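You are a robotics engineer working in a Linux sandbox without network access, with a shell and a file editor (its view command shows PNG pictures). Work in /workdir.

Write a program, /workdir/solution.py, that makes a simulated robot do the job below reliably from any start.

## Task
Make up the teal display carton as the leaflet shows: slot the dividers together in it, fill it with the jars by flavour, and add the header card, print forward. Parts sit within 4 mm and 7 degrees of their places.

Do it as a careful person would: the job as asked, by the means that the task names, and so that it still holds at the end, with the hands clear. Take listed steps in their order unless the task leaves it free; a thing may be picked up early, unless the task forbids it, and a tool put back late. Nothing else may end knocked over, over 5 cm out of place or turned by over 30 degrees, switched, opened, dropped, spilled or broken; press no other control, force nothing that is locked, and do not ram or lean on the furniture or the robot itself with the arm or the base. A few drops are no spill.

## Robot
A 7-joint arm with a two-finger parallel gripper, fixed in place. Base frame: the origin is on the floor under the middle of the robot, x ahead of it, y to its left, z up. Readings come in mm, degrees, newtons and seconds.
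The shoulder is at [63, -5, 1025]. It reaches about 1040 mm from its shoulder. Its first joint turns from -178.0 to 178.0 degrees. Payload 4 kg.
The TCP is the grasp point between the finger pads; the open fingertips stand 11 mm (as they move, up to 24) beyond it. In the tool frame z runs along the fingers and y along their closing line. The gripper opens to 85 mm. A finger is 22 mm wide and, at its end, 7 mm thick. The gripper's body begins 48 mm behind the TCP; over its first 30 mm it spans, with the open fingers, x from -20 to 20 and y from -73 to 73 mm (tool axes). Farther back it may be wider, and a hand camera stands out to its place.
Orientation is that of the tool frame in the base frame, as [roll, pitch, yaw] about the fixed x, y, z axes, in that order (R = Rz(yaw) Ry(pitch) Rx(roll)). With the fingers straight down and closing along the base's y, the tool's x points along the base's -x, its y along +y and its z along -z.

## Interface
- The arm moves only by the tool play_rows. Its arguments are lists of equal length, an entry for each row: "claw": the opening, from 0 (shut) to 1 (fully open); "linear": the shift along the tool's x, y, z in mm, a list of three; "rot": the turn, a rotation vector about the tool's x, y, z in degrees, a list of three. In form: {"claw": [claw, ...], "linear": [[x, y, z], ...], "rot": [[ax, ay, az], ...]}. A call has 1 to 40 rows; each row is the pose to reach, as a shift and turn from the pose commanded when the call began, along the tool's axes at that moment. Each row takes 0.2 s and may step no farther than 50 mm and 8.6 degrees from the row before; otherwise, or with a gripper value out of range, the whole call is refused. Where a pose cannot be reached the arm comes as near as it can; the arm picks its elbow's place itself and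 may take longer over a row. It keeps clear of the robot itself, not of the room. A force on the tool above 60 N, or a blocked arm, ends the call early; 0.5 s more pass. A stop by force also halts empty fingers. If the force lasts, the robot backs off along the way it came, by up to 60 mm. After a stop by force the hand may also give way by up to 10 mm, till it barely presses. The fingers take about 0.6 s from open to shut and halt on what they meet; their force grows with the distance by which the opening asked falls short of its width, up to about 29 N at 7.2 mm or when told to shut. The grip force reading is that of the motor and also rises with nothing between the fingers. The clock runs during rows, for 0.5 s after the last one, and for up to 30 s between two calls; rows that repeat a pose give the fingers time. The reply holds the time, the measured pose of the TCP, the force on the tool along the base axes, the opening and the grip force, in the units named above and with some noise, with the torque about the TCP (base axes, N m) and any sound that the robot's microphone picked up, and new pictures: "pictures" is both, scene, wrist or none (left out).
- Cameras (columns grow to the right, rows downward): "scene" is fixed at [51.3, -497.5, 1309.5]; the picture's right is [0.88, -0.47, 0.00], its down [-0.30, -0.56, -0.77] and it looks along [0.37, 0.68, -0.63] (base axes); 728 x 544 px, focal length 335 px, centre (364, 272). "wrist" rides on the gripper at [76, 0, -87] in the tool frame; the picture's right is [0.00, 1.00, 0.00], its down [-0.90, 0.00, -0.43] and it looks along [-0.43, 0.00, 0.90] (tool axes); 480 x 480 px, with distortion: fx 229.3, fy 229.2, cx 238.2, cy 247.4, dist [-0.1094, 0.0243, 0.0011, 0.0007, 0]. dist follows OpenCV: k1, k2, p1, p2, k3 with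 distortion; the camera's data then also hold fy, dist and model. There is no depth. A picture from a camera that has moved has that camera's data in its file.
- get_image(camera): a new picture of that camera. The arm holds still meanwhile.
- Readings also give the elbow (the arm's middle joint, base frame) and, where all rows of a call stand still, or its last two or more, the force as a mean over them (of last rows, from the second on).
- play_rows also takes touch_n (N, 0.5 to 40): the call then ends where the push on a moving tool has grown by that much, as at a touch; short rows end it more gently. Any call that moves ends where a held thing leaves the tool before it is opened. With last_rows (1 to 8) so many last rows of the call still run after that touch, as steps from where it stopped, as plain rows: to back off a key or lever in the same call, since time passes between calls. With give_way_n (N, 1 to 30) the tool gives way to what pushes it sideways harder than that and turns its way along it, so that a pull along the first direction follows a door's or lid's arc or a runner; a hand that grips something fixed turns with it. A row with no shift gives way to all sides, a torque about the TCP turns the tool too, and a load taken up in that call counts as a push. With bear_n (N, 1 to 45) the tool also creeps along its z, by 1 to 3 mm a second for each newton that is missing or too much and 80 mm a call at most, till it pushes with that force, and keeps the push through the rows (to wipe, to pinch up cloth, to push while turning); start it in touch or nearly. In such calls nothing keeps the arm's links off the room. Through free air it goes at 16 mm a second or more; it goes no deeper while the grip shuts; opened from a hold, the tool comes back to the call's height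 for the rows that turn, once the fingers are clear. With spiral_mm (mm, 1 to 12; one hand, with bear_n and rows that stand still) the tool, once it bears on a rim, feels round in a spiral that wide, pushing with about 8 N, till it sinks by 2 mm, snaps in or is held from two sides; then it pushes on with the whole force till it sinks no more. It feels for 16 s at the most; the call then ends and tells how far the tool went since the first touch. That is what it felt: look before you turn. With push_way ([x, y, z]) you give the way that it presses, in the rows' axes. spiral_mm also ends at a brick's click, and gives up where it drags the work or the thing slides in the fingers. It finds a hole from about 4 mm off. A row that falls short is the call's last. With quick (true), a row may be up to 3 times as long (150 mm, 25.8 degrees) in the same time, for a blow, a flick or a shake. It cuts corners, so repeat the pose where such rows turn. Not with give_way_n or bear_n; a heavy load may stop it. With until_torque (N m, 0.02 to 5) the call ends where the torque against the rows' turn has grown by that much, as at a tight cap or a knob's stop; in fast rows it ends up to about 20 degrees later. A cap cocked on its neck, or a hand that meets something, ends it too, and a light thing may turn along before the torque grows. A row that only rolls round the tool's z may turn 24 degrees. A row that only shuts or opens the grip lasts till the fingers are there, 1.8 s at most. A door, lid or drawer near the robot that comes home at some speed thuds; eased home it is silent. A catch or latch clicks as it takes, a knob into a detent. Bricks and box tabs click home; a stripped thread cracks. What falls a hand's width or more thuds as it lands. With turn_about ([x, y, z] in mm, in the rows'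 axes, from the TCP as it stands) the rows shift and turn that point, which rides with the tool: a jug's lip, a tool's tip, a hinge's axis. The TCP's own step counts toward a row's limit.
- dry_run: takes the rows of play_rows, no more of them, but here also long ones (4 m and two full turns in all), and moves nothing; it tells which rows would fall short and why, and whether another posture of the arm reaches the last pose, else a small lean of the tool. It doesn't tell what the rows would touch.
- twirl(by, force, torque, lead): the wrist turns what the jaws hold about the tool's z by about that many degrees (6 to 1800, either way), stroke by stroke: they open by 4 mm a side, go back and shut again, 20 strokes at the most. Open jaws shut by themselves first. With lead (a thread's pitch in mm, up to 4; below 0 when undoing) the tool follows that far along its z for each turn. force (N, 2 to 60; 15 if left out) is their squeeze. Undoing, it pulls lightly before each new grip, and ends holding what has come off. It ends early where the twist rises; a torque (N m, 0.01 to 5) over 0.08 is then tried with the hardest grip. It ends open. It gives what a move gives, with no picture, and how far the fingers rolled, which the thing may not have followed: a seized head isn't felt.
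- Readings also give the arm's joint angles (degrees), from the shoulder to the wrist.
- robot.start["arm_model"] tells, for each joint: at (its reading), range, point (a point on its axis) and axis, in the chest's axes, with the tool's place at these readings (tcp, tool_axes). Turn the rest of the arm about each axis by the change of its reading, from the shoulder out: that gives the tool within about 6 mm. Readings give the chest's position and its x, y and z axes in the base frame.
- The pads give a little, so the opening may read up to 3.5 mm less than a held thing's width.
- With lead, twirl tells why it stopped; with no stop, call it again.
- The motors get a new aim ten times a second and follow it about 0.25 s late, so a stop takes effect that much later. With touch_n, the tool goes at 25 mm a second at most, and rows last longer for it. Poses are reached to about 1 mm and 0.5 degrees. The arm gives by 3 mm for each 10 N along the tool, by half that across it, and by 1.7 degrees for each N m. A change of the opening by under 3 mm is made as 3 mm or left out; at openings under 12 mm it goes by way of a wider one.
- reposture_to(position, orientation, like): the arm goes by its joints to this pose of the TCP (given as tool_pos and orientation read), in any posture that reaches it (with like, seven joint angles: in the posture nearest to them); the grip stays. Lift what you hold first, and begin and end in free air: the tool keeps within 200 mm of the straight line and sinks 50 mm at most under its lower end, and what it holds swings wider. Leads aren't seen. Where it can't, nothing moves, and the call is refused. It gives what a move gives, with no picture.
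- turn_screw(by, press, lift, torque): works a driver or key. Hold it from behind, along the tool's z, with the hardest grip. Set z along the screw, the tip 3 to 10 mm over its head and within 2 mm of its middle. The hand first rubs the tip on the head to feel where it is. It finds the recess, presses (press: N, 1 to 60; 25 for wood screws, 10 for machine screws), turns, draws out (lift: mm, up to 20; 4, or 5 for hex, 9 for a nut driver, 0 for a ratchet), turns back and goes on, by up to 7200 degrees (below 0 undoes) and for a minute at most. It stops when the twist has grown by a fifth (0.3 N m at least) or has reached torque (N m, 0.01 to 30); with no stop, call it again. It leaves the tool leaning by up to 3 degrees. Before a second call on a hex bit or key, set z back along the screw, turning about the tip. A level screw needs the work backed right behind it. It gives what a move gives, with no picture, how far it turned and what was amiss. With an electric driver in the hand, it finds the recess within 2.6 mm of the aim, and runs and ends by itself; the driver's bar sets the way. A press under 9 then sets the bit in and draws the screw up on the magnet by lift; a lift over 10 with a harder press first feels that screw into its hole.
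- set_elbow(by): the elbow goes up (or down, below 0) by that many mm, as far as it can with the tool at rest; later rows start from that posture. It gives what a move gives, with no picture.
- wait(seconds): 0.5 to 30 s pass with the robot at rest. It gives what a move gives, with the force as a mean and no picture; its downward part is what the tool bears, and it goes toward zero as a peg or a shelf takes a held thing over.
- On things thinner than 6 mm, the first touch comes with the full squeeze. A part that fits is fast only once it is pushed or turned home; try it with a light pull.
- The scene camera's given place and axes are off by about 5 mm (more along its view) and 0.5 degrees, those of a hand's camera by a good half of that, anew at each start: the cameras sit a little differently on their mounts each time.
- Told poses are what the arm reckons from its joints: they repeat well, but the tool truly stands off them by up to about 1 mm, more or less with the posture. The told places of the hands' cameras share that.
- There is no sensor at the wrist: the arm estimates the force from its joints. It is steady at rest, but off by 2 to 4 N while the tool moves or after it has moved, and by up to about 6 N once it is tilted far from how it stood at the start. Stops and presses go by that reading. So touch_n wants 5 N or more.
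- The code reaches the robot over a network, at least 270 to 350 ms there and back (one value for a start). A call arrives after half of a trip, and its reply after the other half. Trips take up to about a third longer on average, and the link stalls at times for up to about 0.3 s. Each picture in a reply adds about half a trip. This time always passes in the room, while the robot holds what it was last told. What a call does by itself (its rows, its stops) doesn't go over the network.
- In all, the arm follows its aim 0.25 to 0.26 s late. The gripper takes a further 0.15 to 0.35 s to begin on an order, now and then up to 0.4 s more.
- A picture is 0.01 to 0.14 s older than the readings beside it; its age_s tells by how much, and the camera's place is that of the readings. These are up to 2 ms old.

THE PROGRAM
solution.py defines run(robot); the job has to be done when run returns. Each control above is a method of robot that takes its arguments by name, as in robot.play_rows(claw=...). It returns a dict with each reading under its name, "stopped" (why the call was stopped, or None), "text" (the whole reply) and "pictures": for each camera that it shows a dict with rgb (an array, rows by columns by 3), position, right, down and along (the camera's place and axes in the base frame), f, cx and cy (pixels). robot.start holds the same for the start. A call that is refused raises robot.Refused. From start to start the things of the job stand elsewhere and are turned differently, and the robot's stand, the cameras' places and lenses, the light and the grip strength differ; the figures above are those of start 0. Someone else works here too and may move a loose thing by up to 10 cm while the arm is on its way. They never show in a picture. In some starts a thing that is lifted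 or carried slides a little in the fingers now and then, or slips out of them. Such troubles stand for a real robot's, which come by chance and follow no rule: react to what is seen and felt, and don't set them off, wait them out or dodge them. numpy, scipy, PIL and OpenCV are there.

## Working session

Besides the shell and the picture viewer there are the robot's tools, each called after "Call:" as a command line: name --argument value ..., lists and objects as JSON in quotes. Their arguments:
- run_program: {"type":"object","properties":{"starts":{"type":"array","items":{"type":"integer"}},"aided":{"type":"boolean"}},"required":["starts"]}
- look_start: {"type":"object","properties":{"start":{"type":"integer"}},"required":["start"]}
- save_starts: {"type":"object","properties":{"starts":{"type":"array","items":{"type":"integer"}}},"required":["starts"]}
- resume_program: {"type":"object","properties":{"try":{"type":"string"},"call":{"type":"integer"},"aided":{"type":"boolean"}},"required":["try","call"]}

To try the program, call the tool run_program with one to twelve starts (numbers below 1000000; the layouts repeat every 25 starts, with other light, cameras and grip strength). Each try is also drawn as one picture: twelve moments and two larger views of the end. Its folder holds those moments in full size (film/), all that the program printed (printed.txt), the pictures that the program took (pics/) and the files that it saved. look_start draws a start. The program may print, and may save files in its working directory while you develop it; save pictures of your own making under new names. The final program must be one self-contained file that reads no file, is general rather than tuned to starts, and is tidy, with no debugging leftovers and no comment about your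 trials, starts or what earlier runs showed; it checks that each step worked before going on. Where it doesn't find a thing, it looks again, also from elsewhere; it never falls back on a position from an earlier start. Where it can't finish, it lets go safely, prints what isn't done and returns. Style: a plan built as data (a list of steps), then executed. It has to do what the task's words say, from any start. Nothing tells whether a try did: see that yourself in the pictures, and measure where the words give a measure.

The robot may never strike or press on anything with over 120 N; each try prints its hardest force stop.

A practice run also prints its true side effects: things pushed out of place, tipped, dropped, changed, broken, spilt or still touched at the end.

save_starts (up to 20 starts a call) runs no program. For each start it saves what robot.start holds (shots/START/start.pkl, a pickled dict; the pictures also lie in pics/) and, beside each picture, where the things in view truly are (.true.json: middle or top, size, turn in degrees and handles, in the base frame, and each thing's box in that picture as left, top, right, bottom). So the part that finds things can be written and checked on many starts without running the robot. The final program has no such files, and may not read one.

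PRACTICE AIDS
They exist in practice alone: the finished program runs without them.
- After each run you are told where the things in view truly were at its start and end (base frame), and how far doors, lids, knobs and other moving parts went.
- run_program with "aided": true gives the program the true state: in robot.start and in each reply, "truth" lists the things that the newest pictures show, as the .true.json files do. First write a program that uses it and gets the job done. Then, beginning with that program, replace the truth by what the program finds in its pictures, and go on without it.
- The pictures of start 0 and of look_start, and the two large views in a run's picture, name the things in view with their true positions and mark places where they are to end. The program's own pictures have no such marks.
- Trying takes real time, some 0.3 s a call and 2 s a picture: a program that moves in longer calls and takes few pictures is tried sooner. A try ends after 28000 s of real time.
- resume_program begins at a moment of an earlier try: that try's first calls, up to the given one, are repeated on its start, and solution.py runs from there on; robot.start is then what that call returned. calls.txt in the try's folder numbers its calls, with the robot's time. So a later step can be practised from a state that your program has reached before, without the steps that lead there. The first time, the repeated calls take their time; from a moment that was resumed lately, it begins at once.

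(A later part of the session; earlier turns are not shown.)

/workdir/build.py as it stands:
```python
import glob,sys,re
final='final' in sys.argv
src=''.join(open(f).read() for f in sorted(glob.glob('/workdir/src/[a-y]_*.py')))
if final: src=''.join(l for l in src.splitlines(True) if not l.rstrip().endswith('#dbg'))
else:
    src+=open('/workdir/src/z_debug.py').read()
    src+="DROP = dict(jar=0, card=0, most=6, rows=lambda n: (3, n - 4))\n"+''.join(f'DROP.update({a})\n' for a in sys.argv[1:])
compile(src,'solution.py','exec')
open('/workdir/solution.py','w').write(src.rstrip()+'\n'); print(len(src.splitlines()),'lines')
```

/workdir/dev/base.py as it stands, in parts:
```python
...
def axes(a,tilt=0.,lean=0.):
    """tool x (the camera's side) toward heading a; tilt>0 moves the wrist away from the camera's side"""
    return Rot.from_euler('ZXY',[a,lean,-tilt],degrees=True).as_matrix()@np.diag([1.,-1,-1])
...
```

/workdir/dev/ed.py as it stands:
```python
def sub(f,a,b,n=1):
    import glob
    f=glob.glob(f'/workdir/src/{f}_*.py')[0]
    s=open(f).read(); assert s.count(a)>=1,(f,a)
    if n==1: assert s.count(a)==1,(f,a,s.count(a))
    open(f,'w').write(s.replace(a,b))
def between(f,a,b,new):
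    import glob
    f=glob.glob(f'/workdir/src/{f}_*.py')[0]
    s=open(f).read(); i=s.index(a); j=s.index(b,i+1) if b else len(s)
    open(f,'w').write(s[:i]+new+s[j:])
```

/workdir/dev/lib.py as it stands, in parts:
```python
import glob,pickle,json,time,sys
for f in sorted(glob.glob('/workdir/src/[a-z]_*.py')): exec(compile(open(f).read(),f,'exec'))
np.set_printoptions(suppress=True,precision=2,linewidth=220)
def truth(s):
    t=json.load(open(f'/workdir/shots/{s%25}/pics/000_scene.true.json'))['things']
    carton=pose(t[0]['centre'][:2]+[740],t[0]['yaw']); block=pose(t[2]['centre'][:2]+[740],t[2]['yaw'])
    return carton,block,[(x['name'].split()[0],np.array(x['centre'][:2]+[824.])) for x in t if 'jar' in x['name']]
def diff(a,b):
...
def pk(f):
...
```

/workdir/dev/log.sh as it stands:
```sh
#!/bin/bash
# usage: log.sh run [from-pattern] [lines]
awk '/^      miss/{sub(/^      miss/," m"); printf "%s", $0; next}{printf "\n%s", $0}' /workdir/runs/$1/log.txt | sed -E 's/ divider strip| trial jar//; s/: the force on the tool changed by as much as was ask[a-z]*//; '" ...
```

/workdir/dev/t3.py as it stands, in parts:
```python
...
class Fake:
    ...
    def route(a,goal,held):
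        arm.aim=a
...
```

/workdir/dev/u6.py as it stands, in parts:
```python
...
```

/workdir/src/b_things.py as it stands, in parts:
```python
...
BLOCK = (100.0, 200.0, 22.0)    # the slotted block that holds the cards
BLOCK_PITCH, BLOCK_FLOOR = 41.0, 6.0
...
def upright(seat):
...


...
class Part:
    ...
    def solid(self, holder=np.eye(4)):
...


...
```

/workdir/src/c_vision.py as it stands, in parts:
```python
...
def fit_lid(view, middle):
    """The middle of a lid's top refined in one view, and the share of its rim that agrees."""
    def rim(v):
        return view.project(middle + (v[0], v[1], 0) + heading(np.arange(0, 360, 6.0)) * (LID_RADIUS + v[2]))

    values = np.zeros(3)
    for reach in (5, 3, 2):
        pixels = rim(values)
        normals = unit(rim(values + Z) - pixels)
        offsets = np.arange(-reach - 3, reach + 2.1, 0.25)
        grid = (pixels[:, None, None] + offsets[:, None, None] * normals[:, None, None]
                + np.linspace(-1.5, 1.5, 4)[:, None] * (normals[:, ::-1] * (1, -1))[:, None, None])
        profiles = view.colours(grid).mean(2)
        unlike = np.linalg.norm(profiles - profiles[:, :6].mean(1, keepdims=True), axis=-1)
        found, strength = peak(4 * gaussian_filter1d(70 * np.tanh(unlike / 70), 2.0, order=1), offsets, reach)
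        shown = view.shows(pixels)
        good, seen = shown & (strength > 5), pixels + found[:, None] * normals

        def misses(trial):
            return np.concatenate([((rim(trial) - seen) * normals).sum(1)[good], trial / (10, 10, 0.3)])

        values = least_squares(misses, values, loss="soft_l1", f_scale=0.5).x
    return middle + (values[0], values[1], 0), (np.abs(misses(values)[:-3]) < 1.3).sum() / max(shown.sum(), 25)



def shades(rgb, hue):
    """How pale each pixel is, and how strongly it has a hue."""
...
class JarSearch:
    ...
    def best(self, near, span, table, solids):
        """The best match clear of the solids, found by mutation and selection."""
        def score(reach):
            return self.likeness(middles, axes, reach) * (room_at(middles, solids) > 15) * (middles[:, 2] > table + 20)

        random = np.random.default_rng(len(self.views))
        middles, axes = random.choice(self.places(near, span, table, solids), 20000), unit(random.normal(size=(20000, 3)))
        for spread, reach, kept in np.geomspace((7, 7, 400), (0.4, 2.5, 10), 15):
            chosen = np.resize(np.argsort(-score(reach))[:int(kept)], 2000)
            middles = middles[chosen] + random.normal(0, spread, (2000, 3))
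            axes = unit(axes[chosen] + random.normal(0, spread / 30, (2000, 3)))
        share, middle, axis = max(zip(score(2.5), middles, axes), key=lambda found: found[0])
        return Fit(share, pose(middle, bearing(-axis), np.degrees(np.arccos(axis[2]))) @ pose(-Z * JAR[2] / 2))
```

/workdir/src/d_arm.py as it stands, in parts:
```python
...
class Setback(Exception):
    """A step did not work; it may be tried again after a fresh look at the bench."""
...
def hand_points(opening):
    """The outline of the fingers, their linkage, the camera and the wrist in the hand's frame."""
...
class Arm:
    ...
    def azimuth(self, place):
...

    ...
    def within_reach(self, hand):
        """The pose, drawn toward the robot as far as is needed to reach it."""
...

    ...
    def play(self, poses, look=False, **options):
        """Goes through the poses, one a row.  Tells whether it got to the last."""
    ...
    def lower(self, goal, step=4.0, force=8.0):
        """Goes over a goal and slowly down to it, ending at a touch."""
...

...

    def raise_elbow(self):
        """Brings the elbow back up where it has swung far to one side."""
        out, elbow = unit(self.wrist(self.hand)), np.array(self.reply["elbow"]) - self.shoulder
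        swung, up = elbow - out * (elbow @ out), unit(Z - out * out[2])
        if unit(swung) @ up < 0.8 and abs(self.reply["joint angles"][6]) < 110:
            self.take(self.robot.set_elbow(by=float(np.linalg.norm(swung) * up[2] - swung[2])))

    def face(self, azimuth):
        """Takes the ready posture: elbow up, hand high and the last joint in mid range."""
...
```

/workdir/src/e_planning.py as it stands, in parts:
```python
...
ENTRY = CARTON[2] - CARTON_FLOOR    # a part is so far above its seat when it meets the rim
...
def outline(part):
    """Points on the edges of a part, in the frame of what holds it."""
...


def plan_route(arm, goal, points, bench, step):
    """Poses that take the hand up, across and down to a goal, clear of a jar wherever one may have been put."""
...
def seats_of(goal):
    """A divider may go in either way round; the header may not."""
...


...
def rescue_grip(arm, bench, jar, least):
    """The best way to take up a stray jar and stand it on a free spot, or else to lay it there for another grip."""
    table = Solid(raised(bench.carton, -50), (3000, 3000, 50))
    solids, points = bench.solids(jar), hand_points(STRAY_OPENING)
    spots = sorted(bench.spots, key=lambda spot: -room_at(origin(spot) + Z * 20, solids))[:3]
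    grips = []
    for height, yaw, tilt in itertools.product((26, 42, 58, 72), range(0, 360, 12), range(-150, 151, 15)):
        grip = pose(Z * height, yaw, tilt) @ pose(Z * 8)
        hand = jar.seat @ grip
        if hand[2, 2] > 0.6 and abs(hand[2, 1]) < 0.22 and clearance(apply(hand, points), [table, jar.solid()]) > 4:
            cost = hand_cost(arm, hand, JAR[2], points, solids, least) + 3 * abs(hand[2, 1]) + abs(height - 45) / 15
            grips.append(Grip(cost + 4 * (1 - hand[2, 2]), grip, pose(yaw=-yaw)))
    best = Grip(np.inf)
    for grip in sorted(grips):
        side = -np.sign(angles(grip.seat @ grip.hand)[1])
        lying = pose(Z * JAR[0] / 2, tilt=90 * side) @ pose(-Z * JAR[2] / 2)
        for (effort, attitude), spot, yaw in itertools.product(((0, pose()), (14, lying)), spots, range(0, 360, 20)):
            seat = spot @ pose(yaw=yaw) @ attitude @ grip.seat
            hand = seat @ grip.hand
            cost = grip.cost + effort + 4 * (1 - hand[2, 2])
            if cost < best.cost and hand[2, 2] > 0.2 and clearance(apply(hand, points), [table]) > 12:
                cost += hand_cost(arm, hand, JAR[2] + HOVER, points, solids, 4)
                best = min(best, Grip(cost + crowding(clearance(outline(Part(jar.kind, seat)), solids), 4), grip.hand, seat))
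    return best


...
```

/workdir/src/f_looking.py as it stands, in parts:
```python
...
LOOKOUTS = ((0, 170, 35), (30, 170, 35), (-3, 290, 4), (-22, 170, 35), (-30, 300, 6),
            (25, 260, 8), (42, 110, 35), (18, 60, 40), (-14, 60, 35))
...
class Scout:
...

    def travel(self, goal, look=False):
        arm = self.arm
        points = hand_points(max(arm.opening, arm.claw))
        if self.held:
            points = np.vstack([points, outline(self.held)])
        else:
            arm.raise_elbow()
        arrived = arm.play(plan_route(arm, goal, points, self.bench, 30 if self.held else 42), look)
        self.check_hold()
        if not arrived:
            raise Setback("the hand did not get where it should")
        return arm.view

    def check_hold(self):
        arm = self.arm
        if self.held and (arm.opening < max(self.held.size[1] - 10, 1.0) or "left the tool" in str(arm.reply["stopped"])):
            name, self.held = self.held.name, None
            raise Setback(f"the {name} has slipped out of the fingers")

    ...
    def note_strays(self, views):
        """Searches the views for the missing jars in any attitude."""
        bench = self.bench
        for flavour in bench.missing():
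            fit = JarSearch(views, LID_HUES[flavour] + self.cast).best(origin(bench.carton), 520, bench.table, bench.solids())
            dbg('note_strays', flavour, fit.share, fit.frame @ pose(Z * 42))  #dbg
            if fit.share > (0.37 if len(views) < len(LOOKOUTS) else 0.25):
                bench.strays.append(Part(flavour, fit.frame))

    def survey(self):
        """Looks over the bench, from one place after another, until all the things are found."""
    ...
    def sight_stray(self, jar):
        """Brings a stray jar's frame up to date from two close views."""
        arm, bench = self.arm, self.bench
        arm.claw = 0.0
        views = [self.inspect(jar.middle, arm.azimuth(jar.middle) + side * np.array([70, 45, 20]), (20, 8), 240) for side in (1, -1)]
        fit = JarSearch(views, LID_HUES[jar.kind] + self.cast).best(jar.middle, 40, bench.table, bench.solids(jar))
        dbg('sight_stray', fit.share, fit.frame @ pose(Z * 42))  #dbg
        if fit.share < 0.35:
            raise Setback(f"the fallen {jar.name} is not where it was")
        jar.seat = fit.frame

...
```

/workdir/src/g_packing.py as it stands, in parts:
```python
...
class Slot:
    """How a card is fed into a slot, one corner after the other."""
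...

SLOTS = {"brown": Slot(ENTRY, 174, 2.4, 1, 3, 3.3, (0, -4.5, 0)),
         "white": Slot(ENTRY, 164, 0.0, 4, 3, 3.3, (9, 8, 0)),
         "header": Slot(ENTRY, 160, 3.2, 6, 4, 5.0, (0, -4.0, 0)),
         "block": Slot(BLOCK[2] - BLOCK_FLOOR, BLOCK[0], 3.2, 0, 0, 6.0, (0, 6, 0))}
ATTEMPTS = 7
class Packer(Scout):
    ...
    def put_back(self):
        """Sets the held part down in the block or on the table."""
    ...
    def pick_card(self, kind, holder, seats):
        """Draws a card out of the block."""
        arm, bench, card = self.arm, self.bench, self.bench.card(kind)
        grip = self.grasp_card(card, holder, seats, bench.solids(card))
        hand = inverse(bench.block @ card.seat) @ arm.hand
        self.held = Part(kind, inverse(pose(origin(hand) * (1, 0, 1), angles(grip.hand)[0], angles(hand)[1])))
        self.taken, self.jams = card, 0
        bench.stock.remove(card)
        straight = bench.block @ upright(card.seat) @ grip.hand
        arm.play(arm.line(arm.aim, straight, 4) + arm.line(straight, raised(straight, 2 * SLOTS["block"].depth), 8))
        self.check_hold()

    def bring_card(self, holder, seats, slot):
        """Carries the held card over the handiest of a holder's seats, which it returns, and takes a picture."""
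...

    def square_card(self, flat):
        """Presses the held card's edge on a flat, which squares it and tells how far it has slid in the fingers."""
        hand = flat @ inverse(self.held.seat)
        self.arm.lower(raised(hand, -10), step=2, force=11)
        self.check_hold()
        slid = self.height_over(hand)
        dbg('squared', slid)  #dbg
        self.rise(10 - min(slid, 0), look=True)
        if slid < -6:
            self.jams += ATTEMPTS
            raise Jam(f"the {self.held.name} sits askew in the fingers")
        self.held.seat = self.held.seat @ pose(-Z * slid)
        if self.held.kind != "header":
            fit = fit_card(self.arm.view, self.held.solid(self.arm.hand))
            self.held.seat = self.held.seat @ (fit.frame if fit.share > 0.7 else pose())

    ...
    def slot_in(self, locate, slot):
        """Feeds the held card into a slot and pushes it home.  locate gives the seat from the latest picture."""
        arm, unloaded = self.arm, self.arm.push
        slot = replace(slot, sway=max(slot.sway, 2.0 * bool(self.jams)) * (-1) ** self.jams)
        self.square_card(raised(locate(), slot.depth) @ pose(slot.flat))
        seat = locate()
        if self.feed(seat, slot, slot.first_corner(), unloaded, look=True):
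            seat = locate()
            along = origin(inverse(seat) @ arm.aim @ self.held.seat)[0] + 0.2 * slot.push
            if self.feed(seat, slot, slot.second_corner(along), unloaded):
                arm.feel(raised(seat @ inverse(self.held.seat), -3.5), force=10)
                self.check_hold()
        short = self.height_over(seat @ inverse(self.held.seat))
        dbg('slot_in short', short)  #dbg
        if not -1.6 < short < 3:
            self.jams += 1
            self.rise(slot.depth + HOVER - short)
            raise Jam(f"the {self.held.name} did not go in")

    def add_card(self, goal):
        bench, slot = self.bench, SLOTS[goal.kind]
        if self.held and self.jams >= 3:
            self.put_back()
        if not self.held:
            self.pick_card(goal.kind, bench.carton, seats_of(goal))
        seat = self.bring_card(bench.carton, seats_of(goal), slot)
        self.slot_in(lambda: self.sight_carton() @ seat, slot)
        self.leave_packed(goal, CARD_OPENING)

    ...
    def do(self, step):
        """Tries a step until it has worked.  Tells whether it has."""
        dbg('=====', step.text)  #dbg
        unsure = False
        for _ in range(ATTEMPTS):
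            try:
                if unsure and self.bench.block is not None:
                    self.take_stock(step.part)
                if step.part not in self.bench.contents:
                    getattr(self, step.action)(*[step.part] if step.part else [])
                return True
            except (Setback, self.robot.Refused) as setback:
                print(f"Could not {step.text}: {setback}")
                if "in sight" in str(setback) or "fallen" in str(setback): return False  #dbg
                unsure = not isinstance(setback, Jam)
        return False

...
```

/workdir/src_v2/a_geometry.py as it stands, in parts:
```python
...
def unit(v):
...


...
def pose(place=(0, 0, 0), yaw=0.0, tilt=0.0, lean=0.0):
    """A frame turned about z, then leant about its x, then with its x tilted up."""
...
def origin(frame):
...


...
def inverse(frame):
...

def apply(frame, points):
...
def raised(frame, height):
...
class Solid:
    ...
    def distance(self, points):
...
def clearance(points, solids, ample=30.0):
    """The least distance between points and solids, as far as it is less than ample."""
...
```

```bash
cd /workdir && Q='s/ F \[[^]]*\]//' W=140 dev/log.sh 017_start21 "=====" 400 | grep '#\|====\|PRINT' | cut -c1-110; Q='s/ F \[[^]]*\]//' W=140 dev/log.sh 017_start8 "=====" 1400 | grep '#\|====\|PRINT' | cut -c1-110 | awk '{s=$0; sub(/.* q \[/,"",s); split(s,a," "); if (a[3]>60||a[3]<-60|| /====/) print}'
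```

```text
===== find the carton
  #2 get_image P
  #3 repos 0  t9 [440.8 -122.3 1089.6] op 85.30 q [-19 12 -2 85 0 83 -0]  
  #4 play_ 9 P t12 [427.7 -118.1 1090.2] op 0.00 q [-20 -13 -2 120 -1 38 1]   m [-0.21 -0.15 0.39] [-0.25 0.1 
  #5 play_ 13 P t17 [518.2 -254.1 930.2] op 0.00 q [-37 37 15 85 -41 71 119]   m [-0.25 0.2 -0.8] [0.05 -0.37 
  #6 play_ 8 P t19 [567.4 -193.2 965.4] op 0.00 q [-6 36 26 73 -15 74 84]   m [0.1 -0.52 0.24] [-0.3 0.03 -0.0
  #7 play_ 13 P t23 [548.3 -162 962.8] op 0.00 q [8 34 44 84 -26 68 21]   m [-0.1 0.36 -0.25] [-0.01 -0.07 -0.
  #8 play_ 13 P t27 [581.7 -149.4 964.7] op 0.00 q [13 44 59 73 -38 82 -45]   m [0.14 -0 -0.46] [-0 0.03 0.11]
  #9 set_e 0  t29 [581.7 -149.3 965] op 0.00 q [-4 36 24 73 -15 74 -61]  
  #10 play_ 8 P t32 [579.6 -70.6 931.4] op 0.00 q [30 40 37 85 8 60 -93]   m [-0.1 0.09 0.5] [0.1 -0.07 0.18]
===== find the cards and the jars
  #11 play_ 13 P t36 [423 -122.4 1090.1] op 0.00 q [39 -21 40 121 33 44 -33]   m [0.28 0.06 0.83] [-0.18 -0.1 
  #12 play_ 9 P t40 [436 75.5 1089.5] op 0.00 q [55 -17 32 121 23 41 -24]   m [0.46 -0.16 -0.03] [-0.03 -0 0.1
  #13 play_ 10 P t42 [357.4 -118.1 1089.4] op 0.00 q [48 -8 63 102 7 78 -8]   m [0 -0.2 0.14] [0.09 -0 -0.08]
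===== slot in the back brown divider
  #14 play_ 14 P t50 [611.6 154.1 878.7] op 14.90 q [62 45 51 101 -14 27 -45]   m [-0.39 0.22 0.21] [0.04 0.13
PRINT Could not slot in the back brown divider: the brown card is not where it was
  #15 play_ 13 P t55 [423.1 -122.7 1089.1] op 0.00 q [51 -25 45 121 41 49 -42]   m [0.04 -0.32 -0.23] [-0.09 0
  #16 play_ 9 P t59 [435.6 75.8 1089.7] op 0.00 q [69 -20 39 121 32 44 -33]   m [0.37 0.37 0.27] [-0.13 0.1 -0
  #17 play_ 10 P t62 [357.3 -117.9 1089.8] op 0.00 q [68 -17 71 102 17 80 -21]   m [-0.14 0.07 0.55] [-0.19 0.
  #18 play_ 14 P t69 [612.1 153.6 879] op 14.90 q [67 50 61 101 -31 30 -30]   m [0.33 -0.04 0.09] [-0.08 -0.17
PRINT Could not slot in the back brown divider: the brown card is not where it was
  #19 set_e 0  t73 [612.2 153.6 879.2] op 14.90 q [45 37 22 100 31 29 -84]  
  #20 play_ 13 P t76 [423.3 -122.9 1089.2] op 0.00 q [31 -19 36 121 27 42 -27]   m [0.37 -0.3 -0.34] [0.11 0.1
  #21 play_ 9 P t80 [435.7 75.4 1089.1] op 0.00 q [48 -16 27 121 18 40 -18]   m [-0.16 -0.18 -0.09] [0.16 0.2 
  #22 play_ 10 P t83 [357.7 -117.6 1088.9] op 0.00 q [37 -5 55 102 5 78 -5]   m [0.06 0.39 -0.37] [0.01 0.1 0.
  #23 play_ 14 P t90 [612.6 153.8 878.5] op 14.90 q [58 43 45 101 -3 26 -54]   m [0.06 -0.02 -0.32] [0.15 0.13
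PRINT Could not slot in the back brown divider: the brown card is not where it was
  #24 play_ 13 P t94 [422.8 -122.6 1089.4] op 0.00 q [62 -30 48 121 49 56 -51]   m [-0.18 -0.31 0.29] [-0.1 0 
  #25 set_e 0  t97 [422.9 -122.6 1089.3] op 0.00 q [21 -16 29 121 21 40 -21]  
  #26 play_ 9 P t100 [435.4 75.6 1089.4] op 0.00 q [35 -15 18 121 12 38 -12]   m [0.16 0.07 0.05] [0.21 -0.3 0
  #27 play_ 10 P t103 [357.1 -117.7 1090.1] op 0.00 q [22 -4 42 101 3 78 -2]   m [-0.38 0.07 0.86] [0.12 0 0.2
  #28 play_ 14 P t110 [612.3 154 878.5] op 14.90 q [54 40 37 101 11 26 -66]   m [-0.13 0.45 -0.2] [-0.08 -0.07
PRINT Could not slot in the back brown divider: the brown card is not where it was
  #29 play_ 13 P t114 [423.3 -122.6 1088.7] op 0.00 q [54 -26 46 121 43 51 -44]   m [0.16 -0.15 -0.8] [-0.1 0.
  #30 play_ 9 P t117 [435.4 75.4 1089.4] op 0.00 q [72 -22 41 121 34 45 -36]   m [-0.03 0.02 0.18] [-0 -0.1 -0
  #31 play_ 10 P t120 [357.6 -118.3 1089.5] op 0.00 q [71 -20 71 102 21 82 -25]   m [0.27 -0.18 0.22] [-0 -0.1
  #32 play_ 14 P t128 [612.4 154.3 878.7] op 14.90 q [175 -48 126 101 84 66 -116]   m [-0.3 0.02 0.15] [0.14 -
PRINT Could not slot in the back brown divider: the brown card is not where it was
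  #33 play_ 13 P t132 [422.9 -122.2 1089.2] op 0.00 q [75 -38 49 121 58 68 -61]   m [-0.12 0.24 0.01] [-0.12 -
  #34 set_e 0  t136 [423.1 -122.2 1089.2] op 0.00 q [20 -16 28 121 20 40 -21]  
  #35 play_ 9 P t139 [435.7 75.6 1089.2] op 0.00 q [34 -14 17 121 11 38 -11]   m [0 0.09 -0.08] [0.02 -0.1 0.0
  #36 play_ 10 P t142 [357.6 -117.9 1090.4] op 0.00 q [19 -4 38 101 2 77 -2]   m [0.18 0.14 1.12] [0.02 -0.2 0
  #37 play_ 14 P t149 [613.3 154.3 878.1] op 14.90 q [52 40 35 100 14 27 -68]   m [-0.17 0.02 -0.65] [0.14 0.2
PRINT Could not slot in the back brown divider: the brown card is not where it was
  #38 play_ 13 P t153 [422.6 -122.3 1089.4] op 0.00 q [51 -25 45 121 42 49 -43]   m [-0.34 -0.01 0.41] [0.01 -
  #39 play_ 9 P t156 [435.5 75.6 1089] op 0.00 q [69 -20 40 121 32 45 -33]   m [0.04 0.01 -0.35] [-0.09 0.3 0.
  #40 play_ 10 P t160 [357.2 -117.4 1089.6] op 0.00 q [68 -18 71 102 18 81 -22]   m [-0.43 0.35 0.37] [-0.01 -
  #41 play_ 14 P t167 [612.3 153.5 878.6] op 14.90 q [67 50 62 101 -33 30 -28]   m [0.15 -0.13 -0.26] [-0.25 0
PRINT Could not slot in the back brown divider: the brown card is not where it was
  #42 play_ 19  t172 [611.8 153.3 1059.1] op 14.90 q [72 39 76 86 -21 55 -31]   m [-0.19 -0.52 -0.07] [-0.05 0
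PRINT Not done: slot in the back brown divider; slot in the front brown divider; bring the header within reach
===== find the carton
  #2 get_image P
===== find the cards and the jars
===== slot in the back brown divider
===== slot in the front brown divider
===== bring the header within reach
===== slot in the left white divider
  #44 play_ 21 P t196 [303.7 640.7 833] op 14.70 q [33 74 -73 65 53 59 35]   m [-0.65 0.31 -0.27] [0.07 0.2 -0
  #45 play_ 13 T t200 [302.9 640.6 790.4] op 14.70 q [32 78 -71 66 54 54 36]   m [-0.41 0.98 -0.62] [0.04 -0.1
  #46 play_ 2  t202 [303.8 640.8 790.8] op 2.70 q [32 78 -71 66 54 54 36]   m [-0.43 -0.07 0.01] [-0.07 -0.18 
  #47 play_ 5  t205 [303.6 640.8 822.5] op 2.70 q [32 75 -72 65 52 57 36]  
===== set the header aside to make room for the hand
  #57 play_ 18 P t242 [342.1 722.5 932.6] op 14.70 q [37 77 -84 42 48 65 50]   m [-1.04 -0.72 -0.21] [0.18 0.1
  #58 play_ 15 T t246 [341.5 722.8 881] op 14.70 q [36 81 -84 46 50 60 50]   m [-0.93 -0.34 -0.99] [0.16 0.17 
  #59 play_ 2  t248 [341.7 722.7 881] op 2.70 q [36 81 -84 46 50 60 50]   m [-0.89 -0.39 -0.67] [0.06 -0.17 -0
  #60 play_ 6  t250 [345.5 725.7 914.2] op 2.70 q [38 79 -85 39 47 66 52]  
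  #61 play_ 16 P t254 [243.8 657.7 918.8] op 2.70 q [28 72 -82 75 51 49 30]  
  #62 play_ 19 T t259 [248.5 661.3 897] op 2.70 q [28 74 -81 74 51 48 32] stopped in row 19 
  #63 play_ 4 P t260 [248.7 661.4 906.9] op 2.70 q [28 74 -81 74 51 48 32]  
  #64 play_ 40 T t270 [234.1 669.3 902.6] op 2.70 q [34 70 -77 70 50 53 30]  
  #65 play_ 40 T t278 [234.8 670.2 896.6] op 2.70 q [34 71 -77 70 51 52 29]  
  #66 play_ 1 TP t279 [234.8 670.2 896.5] op 2.70 q [34 71 -77 70 51 52 29]   m [-0.11 0.13 -0.02] [-0.02 -0.0
  #67 play_ 40 T t288 [238.2 662.6 893.7] op 3.10 q [30 72 -78 75 52 47 28]  
  #68 play_ 30 T t295 [243.2 657.7 887.8] op 3.10 q [28 74 -79 76 52 46 31]  
  #69 play_ 3 T t297 [242.9 657.2 881.3] op 3.10 q [28 75 -79 77 52 45 31]  
  #70 play_ 2  t299 [242.7 657 881.3] op 14.70 q [28 75 -79 77 52 45 31]   m [1.72 0.69 2.55] [-0.04 -0.07 -0.
  #71 play_ 5  t301 [242.7 658.1 927.6] op 14.70 q [28 71 -81 74 49 49 31]   m [-0.43 -0.05 -1.32] [-0.1 -0.06
===== slot in the right white divider
  #73 play_ 20 P t310 [209.9 644.5 915.2] op 14.70 q [120 55 64 81 -34 44 -28]   m [-0.46 -0.55 -1.03] [0.17 -
===== put the orange jar in the back row
===== put the lemon jar in the back row
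===== put the guava jar in the back row
===== put the orange jar in the middle row
===== put the lemon jar in the middle row
===== put the guava jar in the middle row
===== put the orange jar in the front row
===== put the lemon jar in the front row
===== put the guava jar in the front row
===== check the jars
===== bring the header's slot within reach
===== add the header card, print forward
===== put the carton back
===== check the display
PRINT The display is made up.
```

```bash
cd /workdir && rm -rf src_v3 && cp -r src src_v3 && cd dev && cat > e1.py <<'E'
from ed import *
# flip mutation
sub('c',"""            axes = unit(axes[chosen] + random.normal(0, spread / 30, (2000, 3)))
""","""            axes = unit(axes[chosen] + random.normal(0, spread / 30, (2000, 3)))
            middles[-200:] += 12 * axes[-200:]      # end for end, the bands look much the same
            axes[-200:] *= -1
""")
sub('c',"""max(shown.sum(), 25)



""","""max(shown.sum(), 25)


""")
sub('f',"(0.37 if len(views) < len(LOOKOUTS) else 0.25)","(0.4 if len(views) < len(LOOKOUTS) else 0.3)")
sub('f',"if fit.share < 0.35:\n            raise Setback(f\"the fallen","if fit.share < 0.42:\n            raise Setback(f\"the fallen")
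# grips
sub('e',"""        if hand[2, 2] > 0.6 and abs(hand[2, 1]) < 0.22 and clearance(apply(hand, points), [table, jar.solid()]) > 4:
""","""        level, shallow = hand[2, 2] > 0.6 and abs(hand[2, 1]) < 0.22, jar.solid().distance(apply(hand, Z * 22)) > -5
        if level and shallow and clearance(apply(hand, points), [table, jar.solid()]) > 4:
""")
# posture
sub('d','''    def raise_elbow(self):
''','''    def contorted(self):
        joints = self.reply["joint angles"]
        return abs(joints[2]) > 60 or joints[5] < 0

    def raise_elbow(self):
''')
between('f',"    def travel(self","    def check_hold",'''    def route(self, goal):
        arm = self.arm
        points = np.vstack([hand_points(max(arm.opening, arm.claw))] + ([outline(self.held)] if self.held else []))
        return plan_route(arm, goal, points, self.bench, 30 if self.held else 42)

    def withdraw(self):
        """Takes the empty hand high up and the arm back to its ready posture."""
        arm = self.arm
        arm.play(self.route(arm.within_reach(raised(arm.aim, max(self.bench.table + 330 - origin(arm.aim)[2], 0)))))
        arm.face(arm.azimuth(origin(arm.aim)))

    def travel(self, goal, look=False):
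        arm = self.arm
        if not self.held:
            self.withdraw() if arm.contorted() else arm.raise_elbow()
        arrived = arm.play(self.route(goal), look)
        self.check_hold()
        if not arrived:
            raise Setback("the hand did not get where it should")
        return arm.view

''')
sub('f','''        if not self.held:
            self.withdraw() if arm.contorted() else arm.raise_elbow()
''','''        if not self.held and arm.contorted():
            self.withdraw()
        elif not self.held:
            arm.raise_elbow()
''')
sub('g','''            self.put_back()
        self.survey()
''','''            self.put_back()
        self.withdraw()
        self.survey()
''')
# jams
between('g',"    def square_card","        self.arm.lower(raised(hand, -10)",'''    def square_card(self, seat, slot):
        """Presses the held card's edge down beside a slot, which squares it and tells how far it has slid in the fingers."""
        hand = raised(seat, slot.depth) @ pose(slot.flat) @ inverse(self.held.seat)
''')
sub('g',"self.jams += ATTEMPTS","self.jams += 1")
sub('g',"self.square_card(raised(locate(), slot.depth) @ pose(slot.flat))","self.square_card(locate(), slot)")
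between('g',"    def add_card","        seat = self.bring_card(bench.carton",'''    def add_card(self, goal):
        """A jam may turn a card in the fingers too far for the carton's narrow rim, so it is then squared on the block."""
        bench, slot = self.bench, SLOTS[goal.kind]
        if not self.held:
            self.pick_card(goal.kind, bench.carton, seats_of(goal))
        elif self.jams:
            self.square_card(bench.block @ self.bring_card(bench.block, [upright(self.taken.seat)], BLOCK_SLOT), BLOCK_SLOT)
''')
sub('g','''Slot(ENTRY, 160, 3.2, 6, 4, 5.0, (0, -4.0, 0)),
         "block": Slot(BLOCK[2] - BLOCK_FLOOR, BLOCK[0], 3.2, 0, 0, 6.0, (0, 6, 0))}''','''Slot(ENTRY, 160, 3.2, 6, 4, 5.0, (0, -4.0, 0))}
BLOCK_SLOT = Slot(BLOCK[2] - BLOCK_FLOOR, BLOCK[0], 3.2, 0, 0, 6.0, (0, 6, 0))''')
sub('g','SLOTS["block"]','BLOCK_SLOT',0)
sub('g','Slot(ENTRY, 174, 2.4, 1, 3,','Slot(ENTRY, 174, 2.4, 2, 3,')
sub('g','''                if "in sight" in str(setback) or "fallen" in str(setback): return False  #dbg
''','''                if "in sight" in str(setback) or "cannot be picked" in str(setback): return False  #dbg
''')
E
python3 e1.py && (python3 u6.py 0 > a.txt & python3 u6.py 1 > b.txt; wait; cat a.txt b.txt | sort -n)
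```

```text
0 _start17 5 l 0.67 false 0.35 [0. 1. 4.] [166.  89.] 90 5s
1 _start18 5 o 0.79 false 0.29 [-2. -0.  2.] [-125.   66.] 68 5s
2 _start21 5 o 0.58 false 0.30 [ 2.  1. -2.] [-173.   84.] 89 4s
3 _start21 2 o 0.78 false 0.42 [-2.  0.  2.] [-172.   92.] 89 2s
4 _start21 5 o 0.49 false 0.30 [ 1. -0. -2.] [-145.   89.] 90 5s
5 _start21 2 o 0.77 false 0.37 [-2. -1.  0.] [-143.   94.] 90 1s
6 _start21 2 o 0.63 false 0.36 [-0.  1. -3.] [-159.   90.] 90 1s
7 start100 2 o 0.53 false 0.44 [-0. -2.  2.] [-46.  33.] 32 2s
8 start102 5 o 0.60 false 0.28 [-0.  1.  1.] [48. 58.] 57 6s
9 start102 2 o 0.65 false 0.51 [ 1.  1. -0.] [49. 59.] 57 3s
10 start102 5 o 0.49 false 0.34 [1. 3. 2.] [ 59. 101.] 90 4s
11 start102 2 o 0.73 false 0.42 [-0.  1.  1.] [58. 93.] 90 2s
12 start102 5 o 0.66 false 0.34 [-1.  1.  2.] [75. 93.] 90 5s
13 start102 2 o 0.77 false 0.40 [-0.  1.  1.] [75. 94.] 90 2s
14 start104 5 l 0.82 false 0.31 [-0.  0.  2.] [-132.   62.] 61 7s
15 start104 2 l 0.74 false 0.46 [-1.  0.  2.] [-134.   61.] 61 3s
16 start104 5 g 0.56 false 0.43 [-10.   6.   2.] [149.  90.] 90 4s
17 start104 2 g 0.69 false 0.44 [-1.  1.  4.] [-31.  90.] 90 2s
20 start104 5 l 0.49 false 0.30 [-1. -2.  1.] [-129.   92.] 90 5s
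22 start104 2 l 0.73 false 0.44 [-2. -1.  2.] [-129.   93.] 90 2s
24 start105 5 l 0.58 false 0.34 [ 2. -1. -3.] [162.   3.] 0 5s
25 start105 2 l 0.54 false 0.35 [ 1. -0. -2.] [-155.    1.] 0 2s
```

```bash
cd /workdir && python3 build.py
```

```text
1828 lines
```

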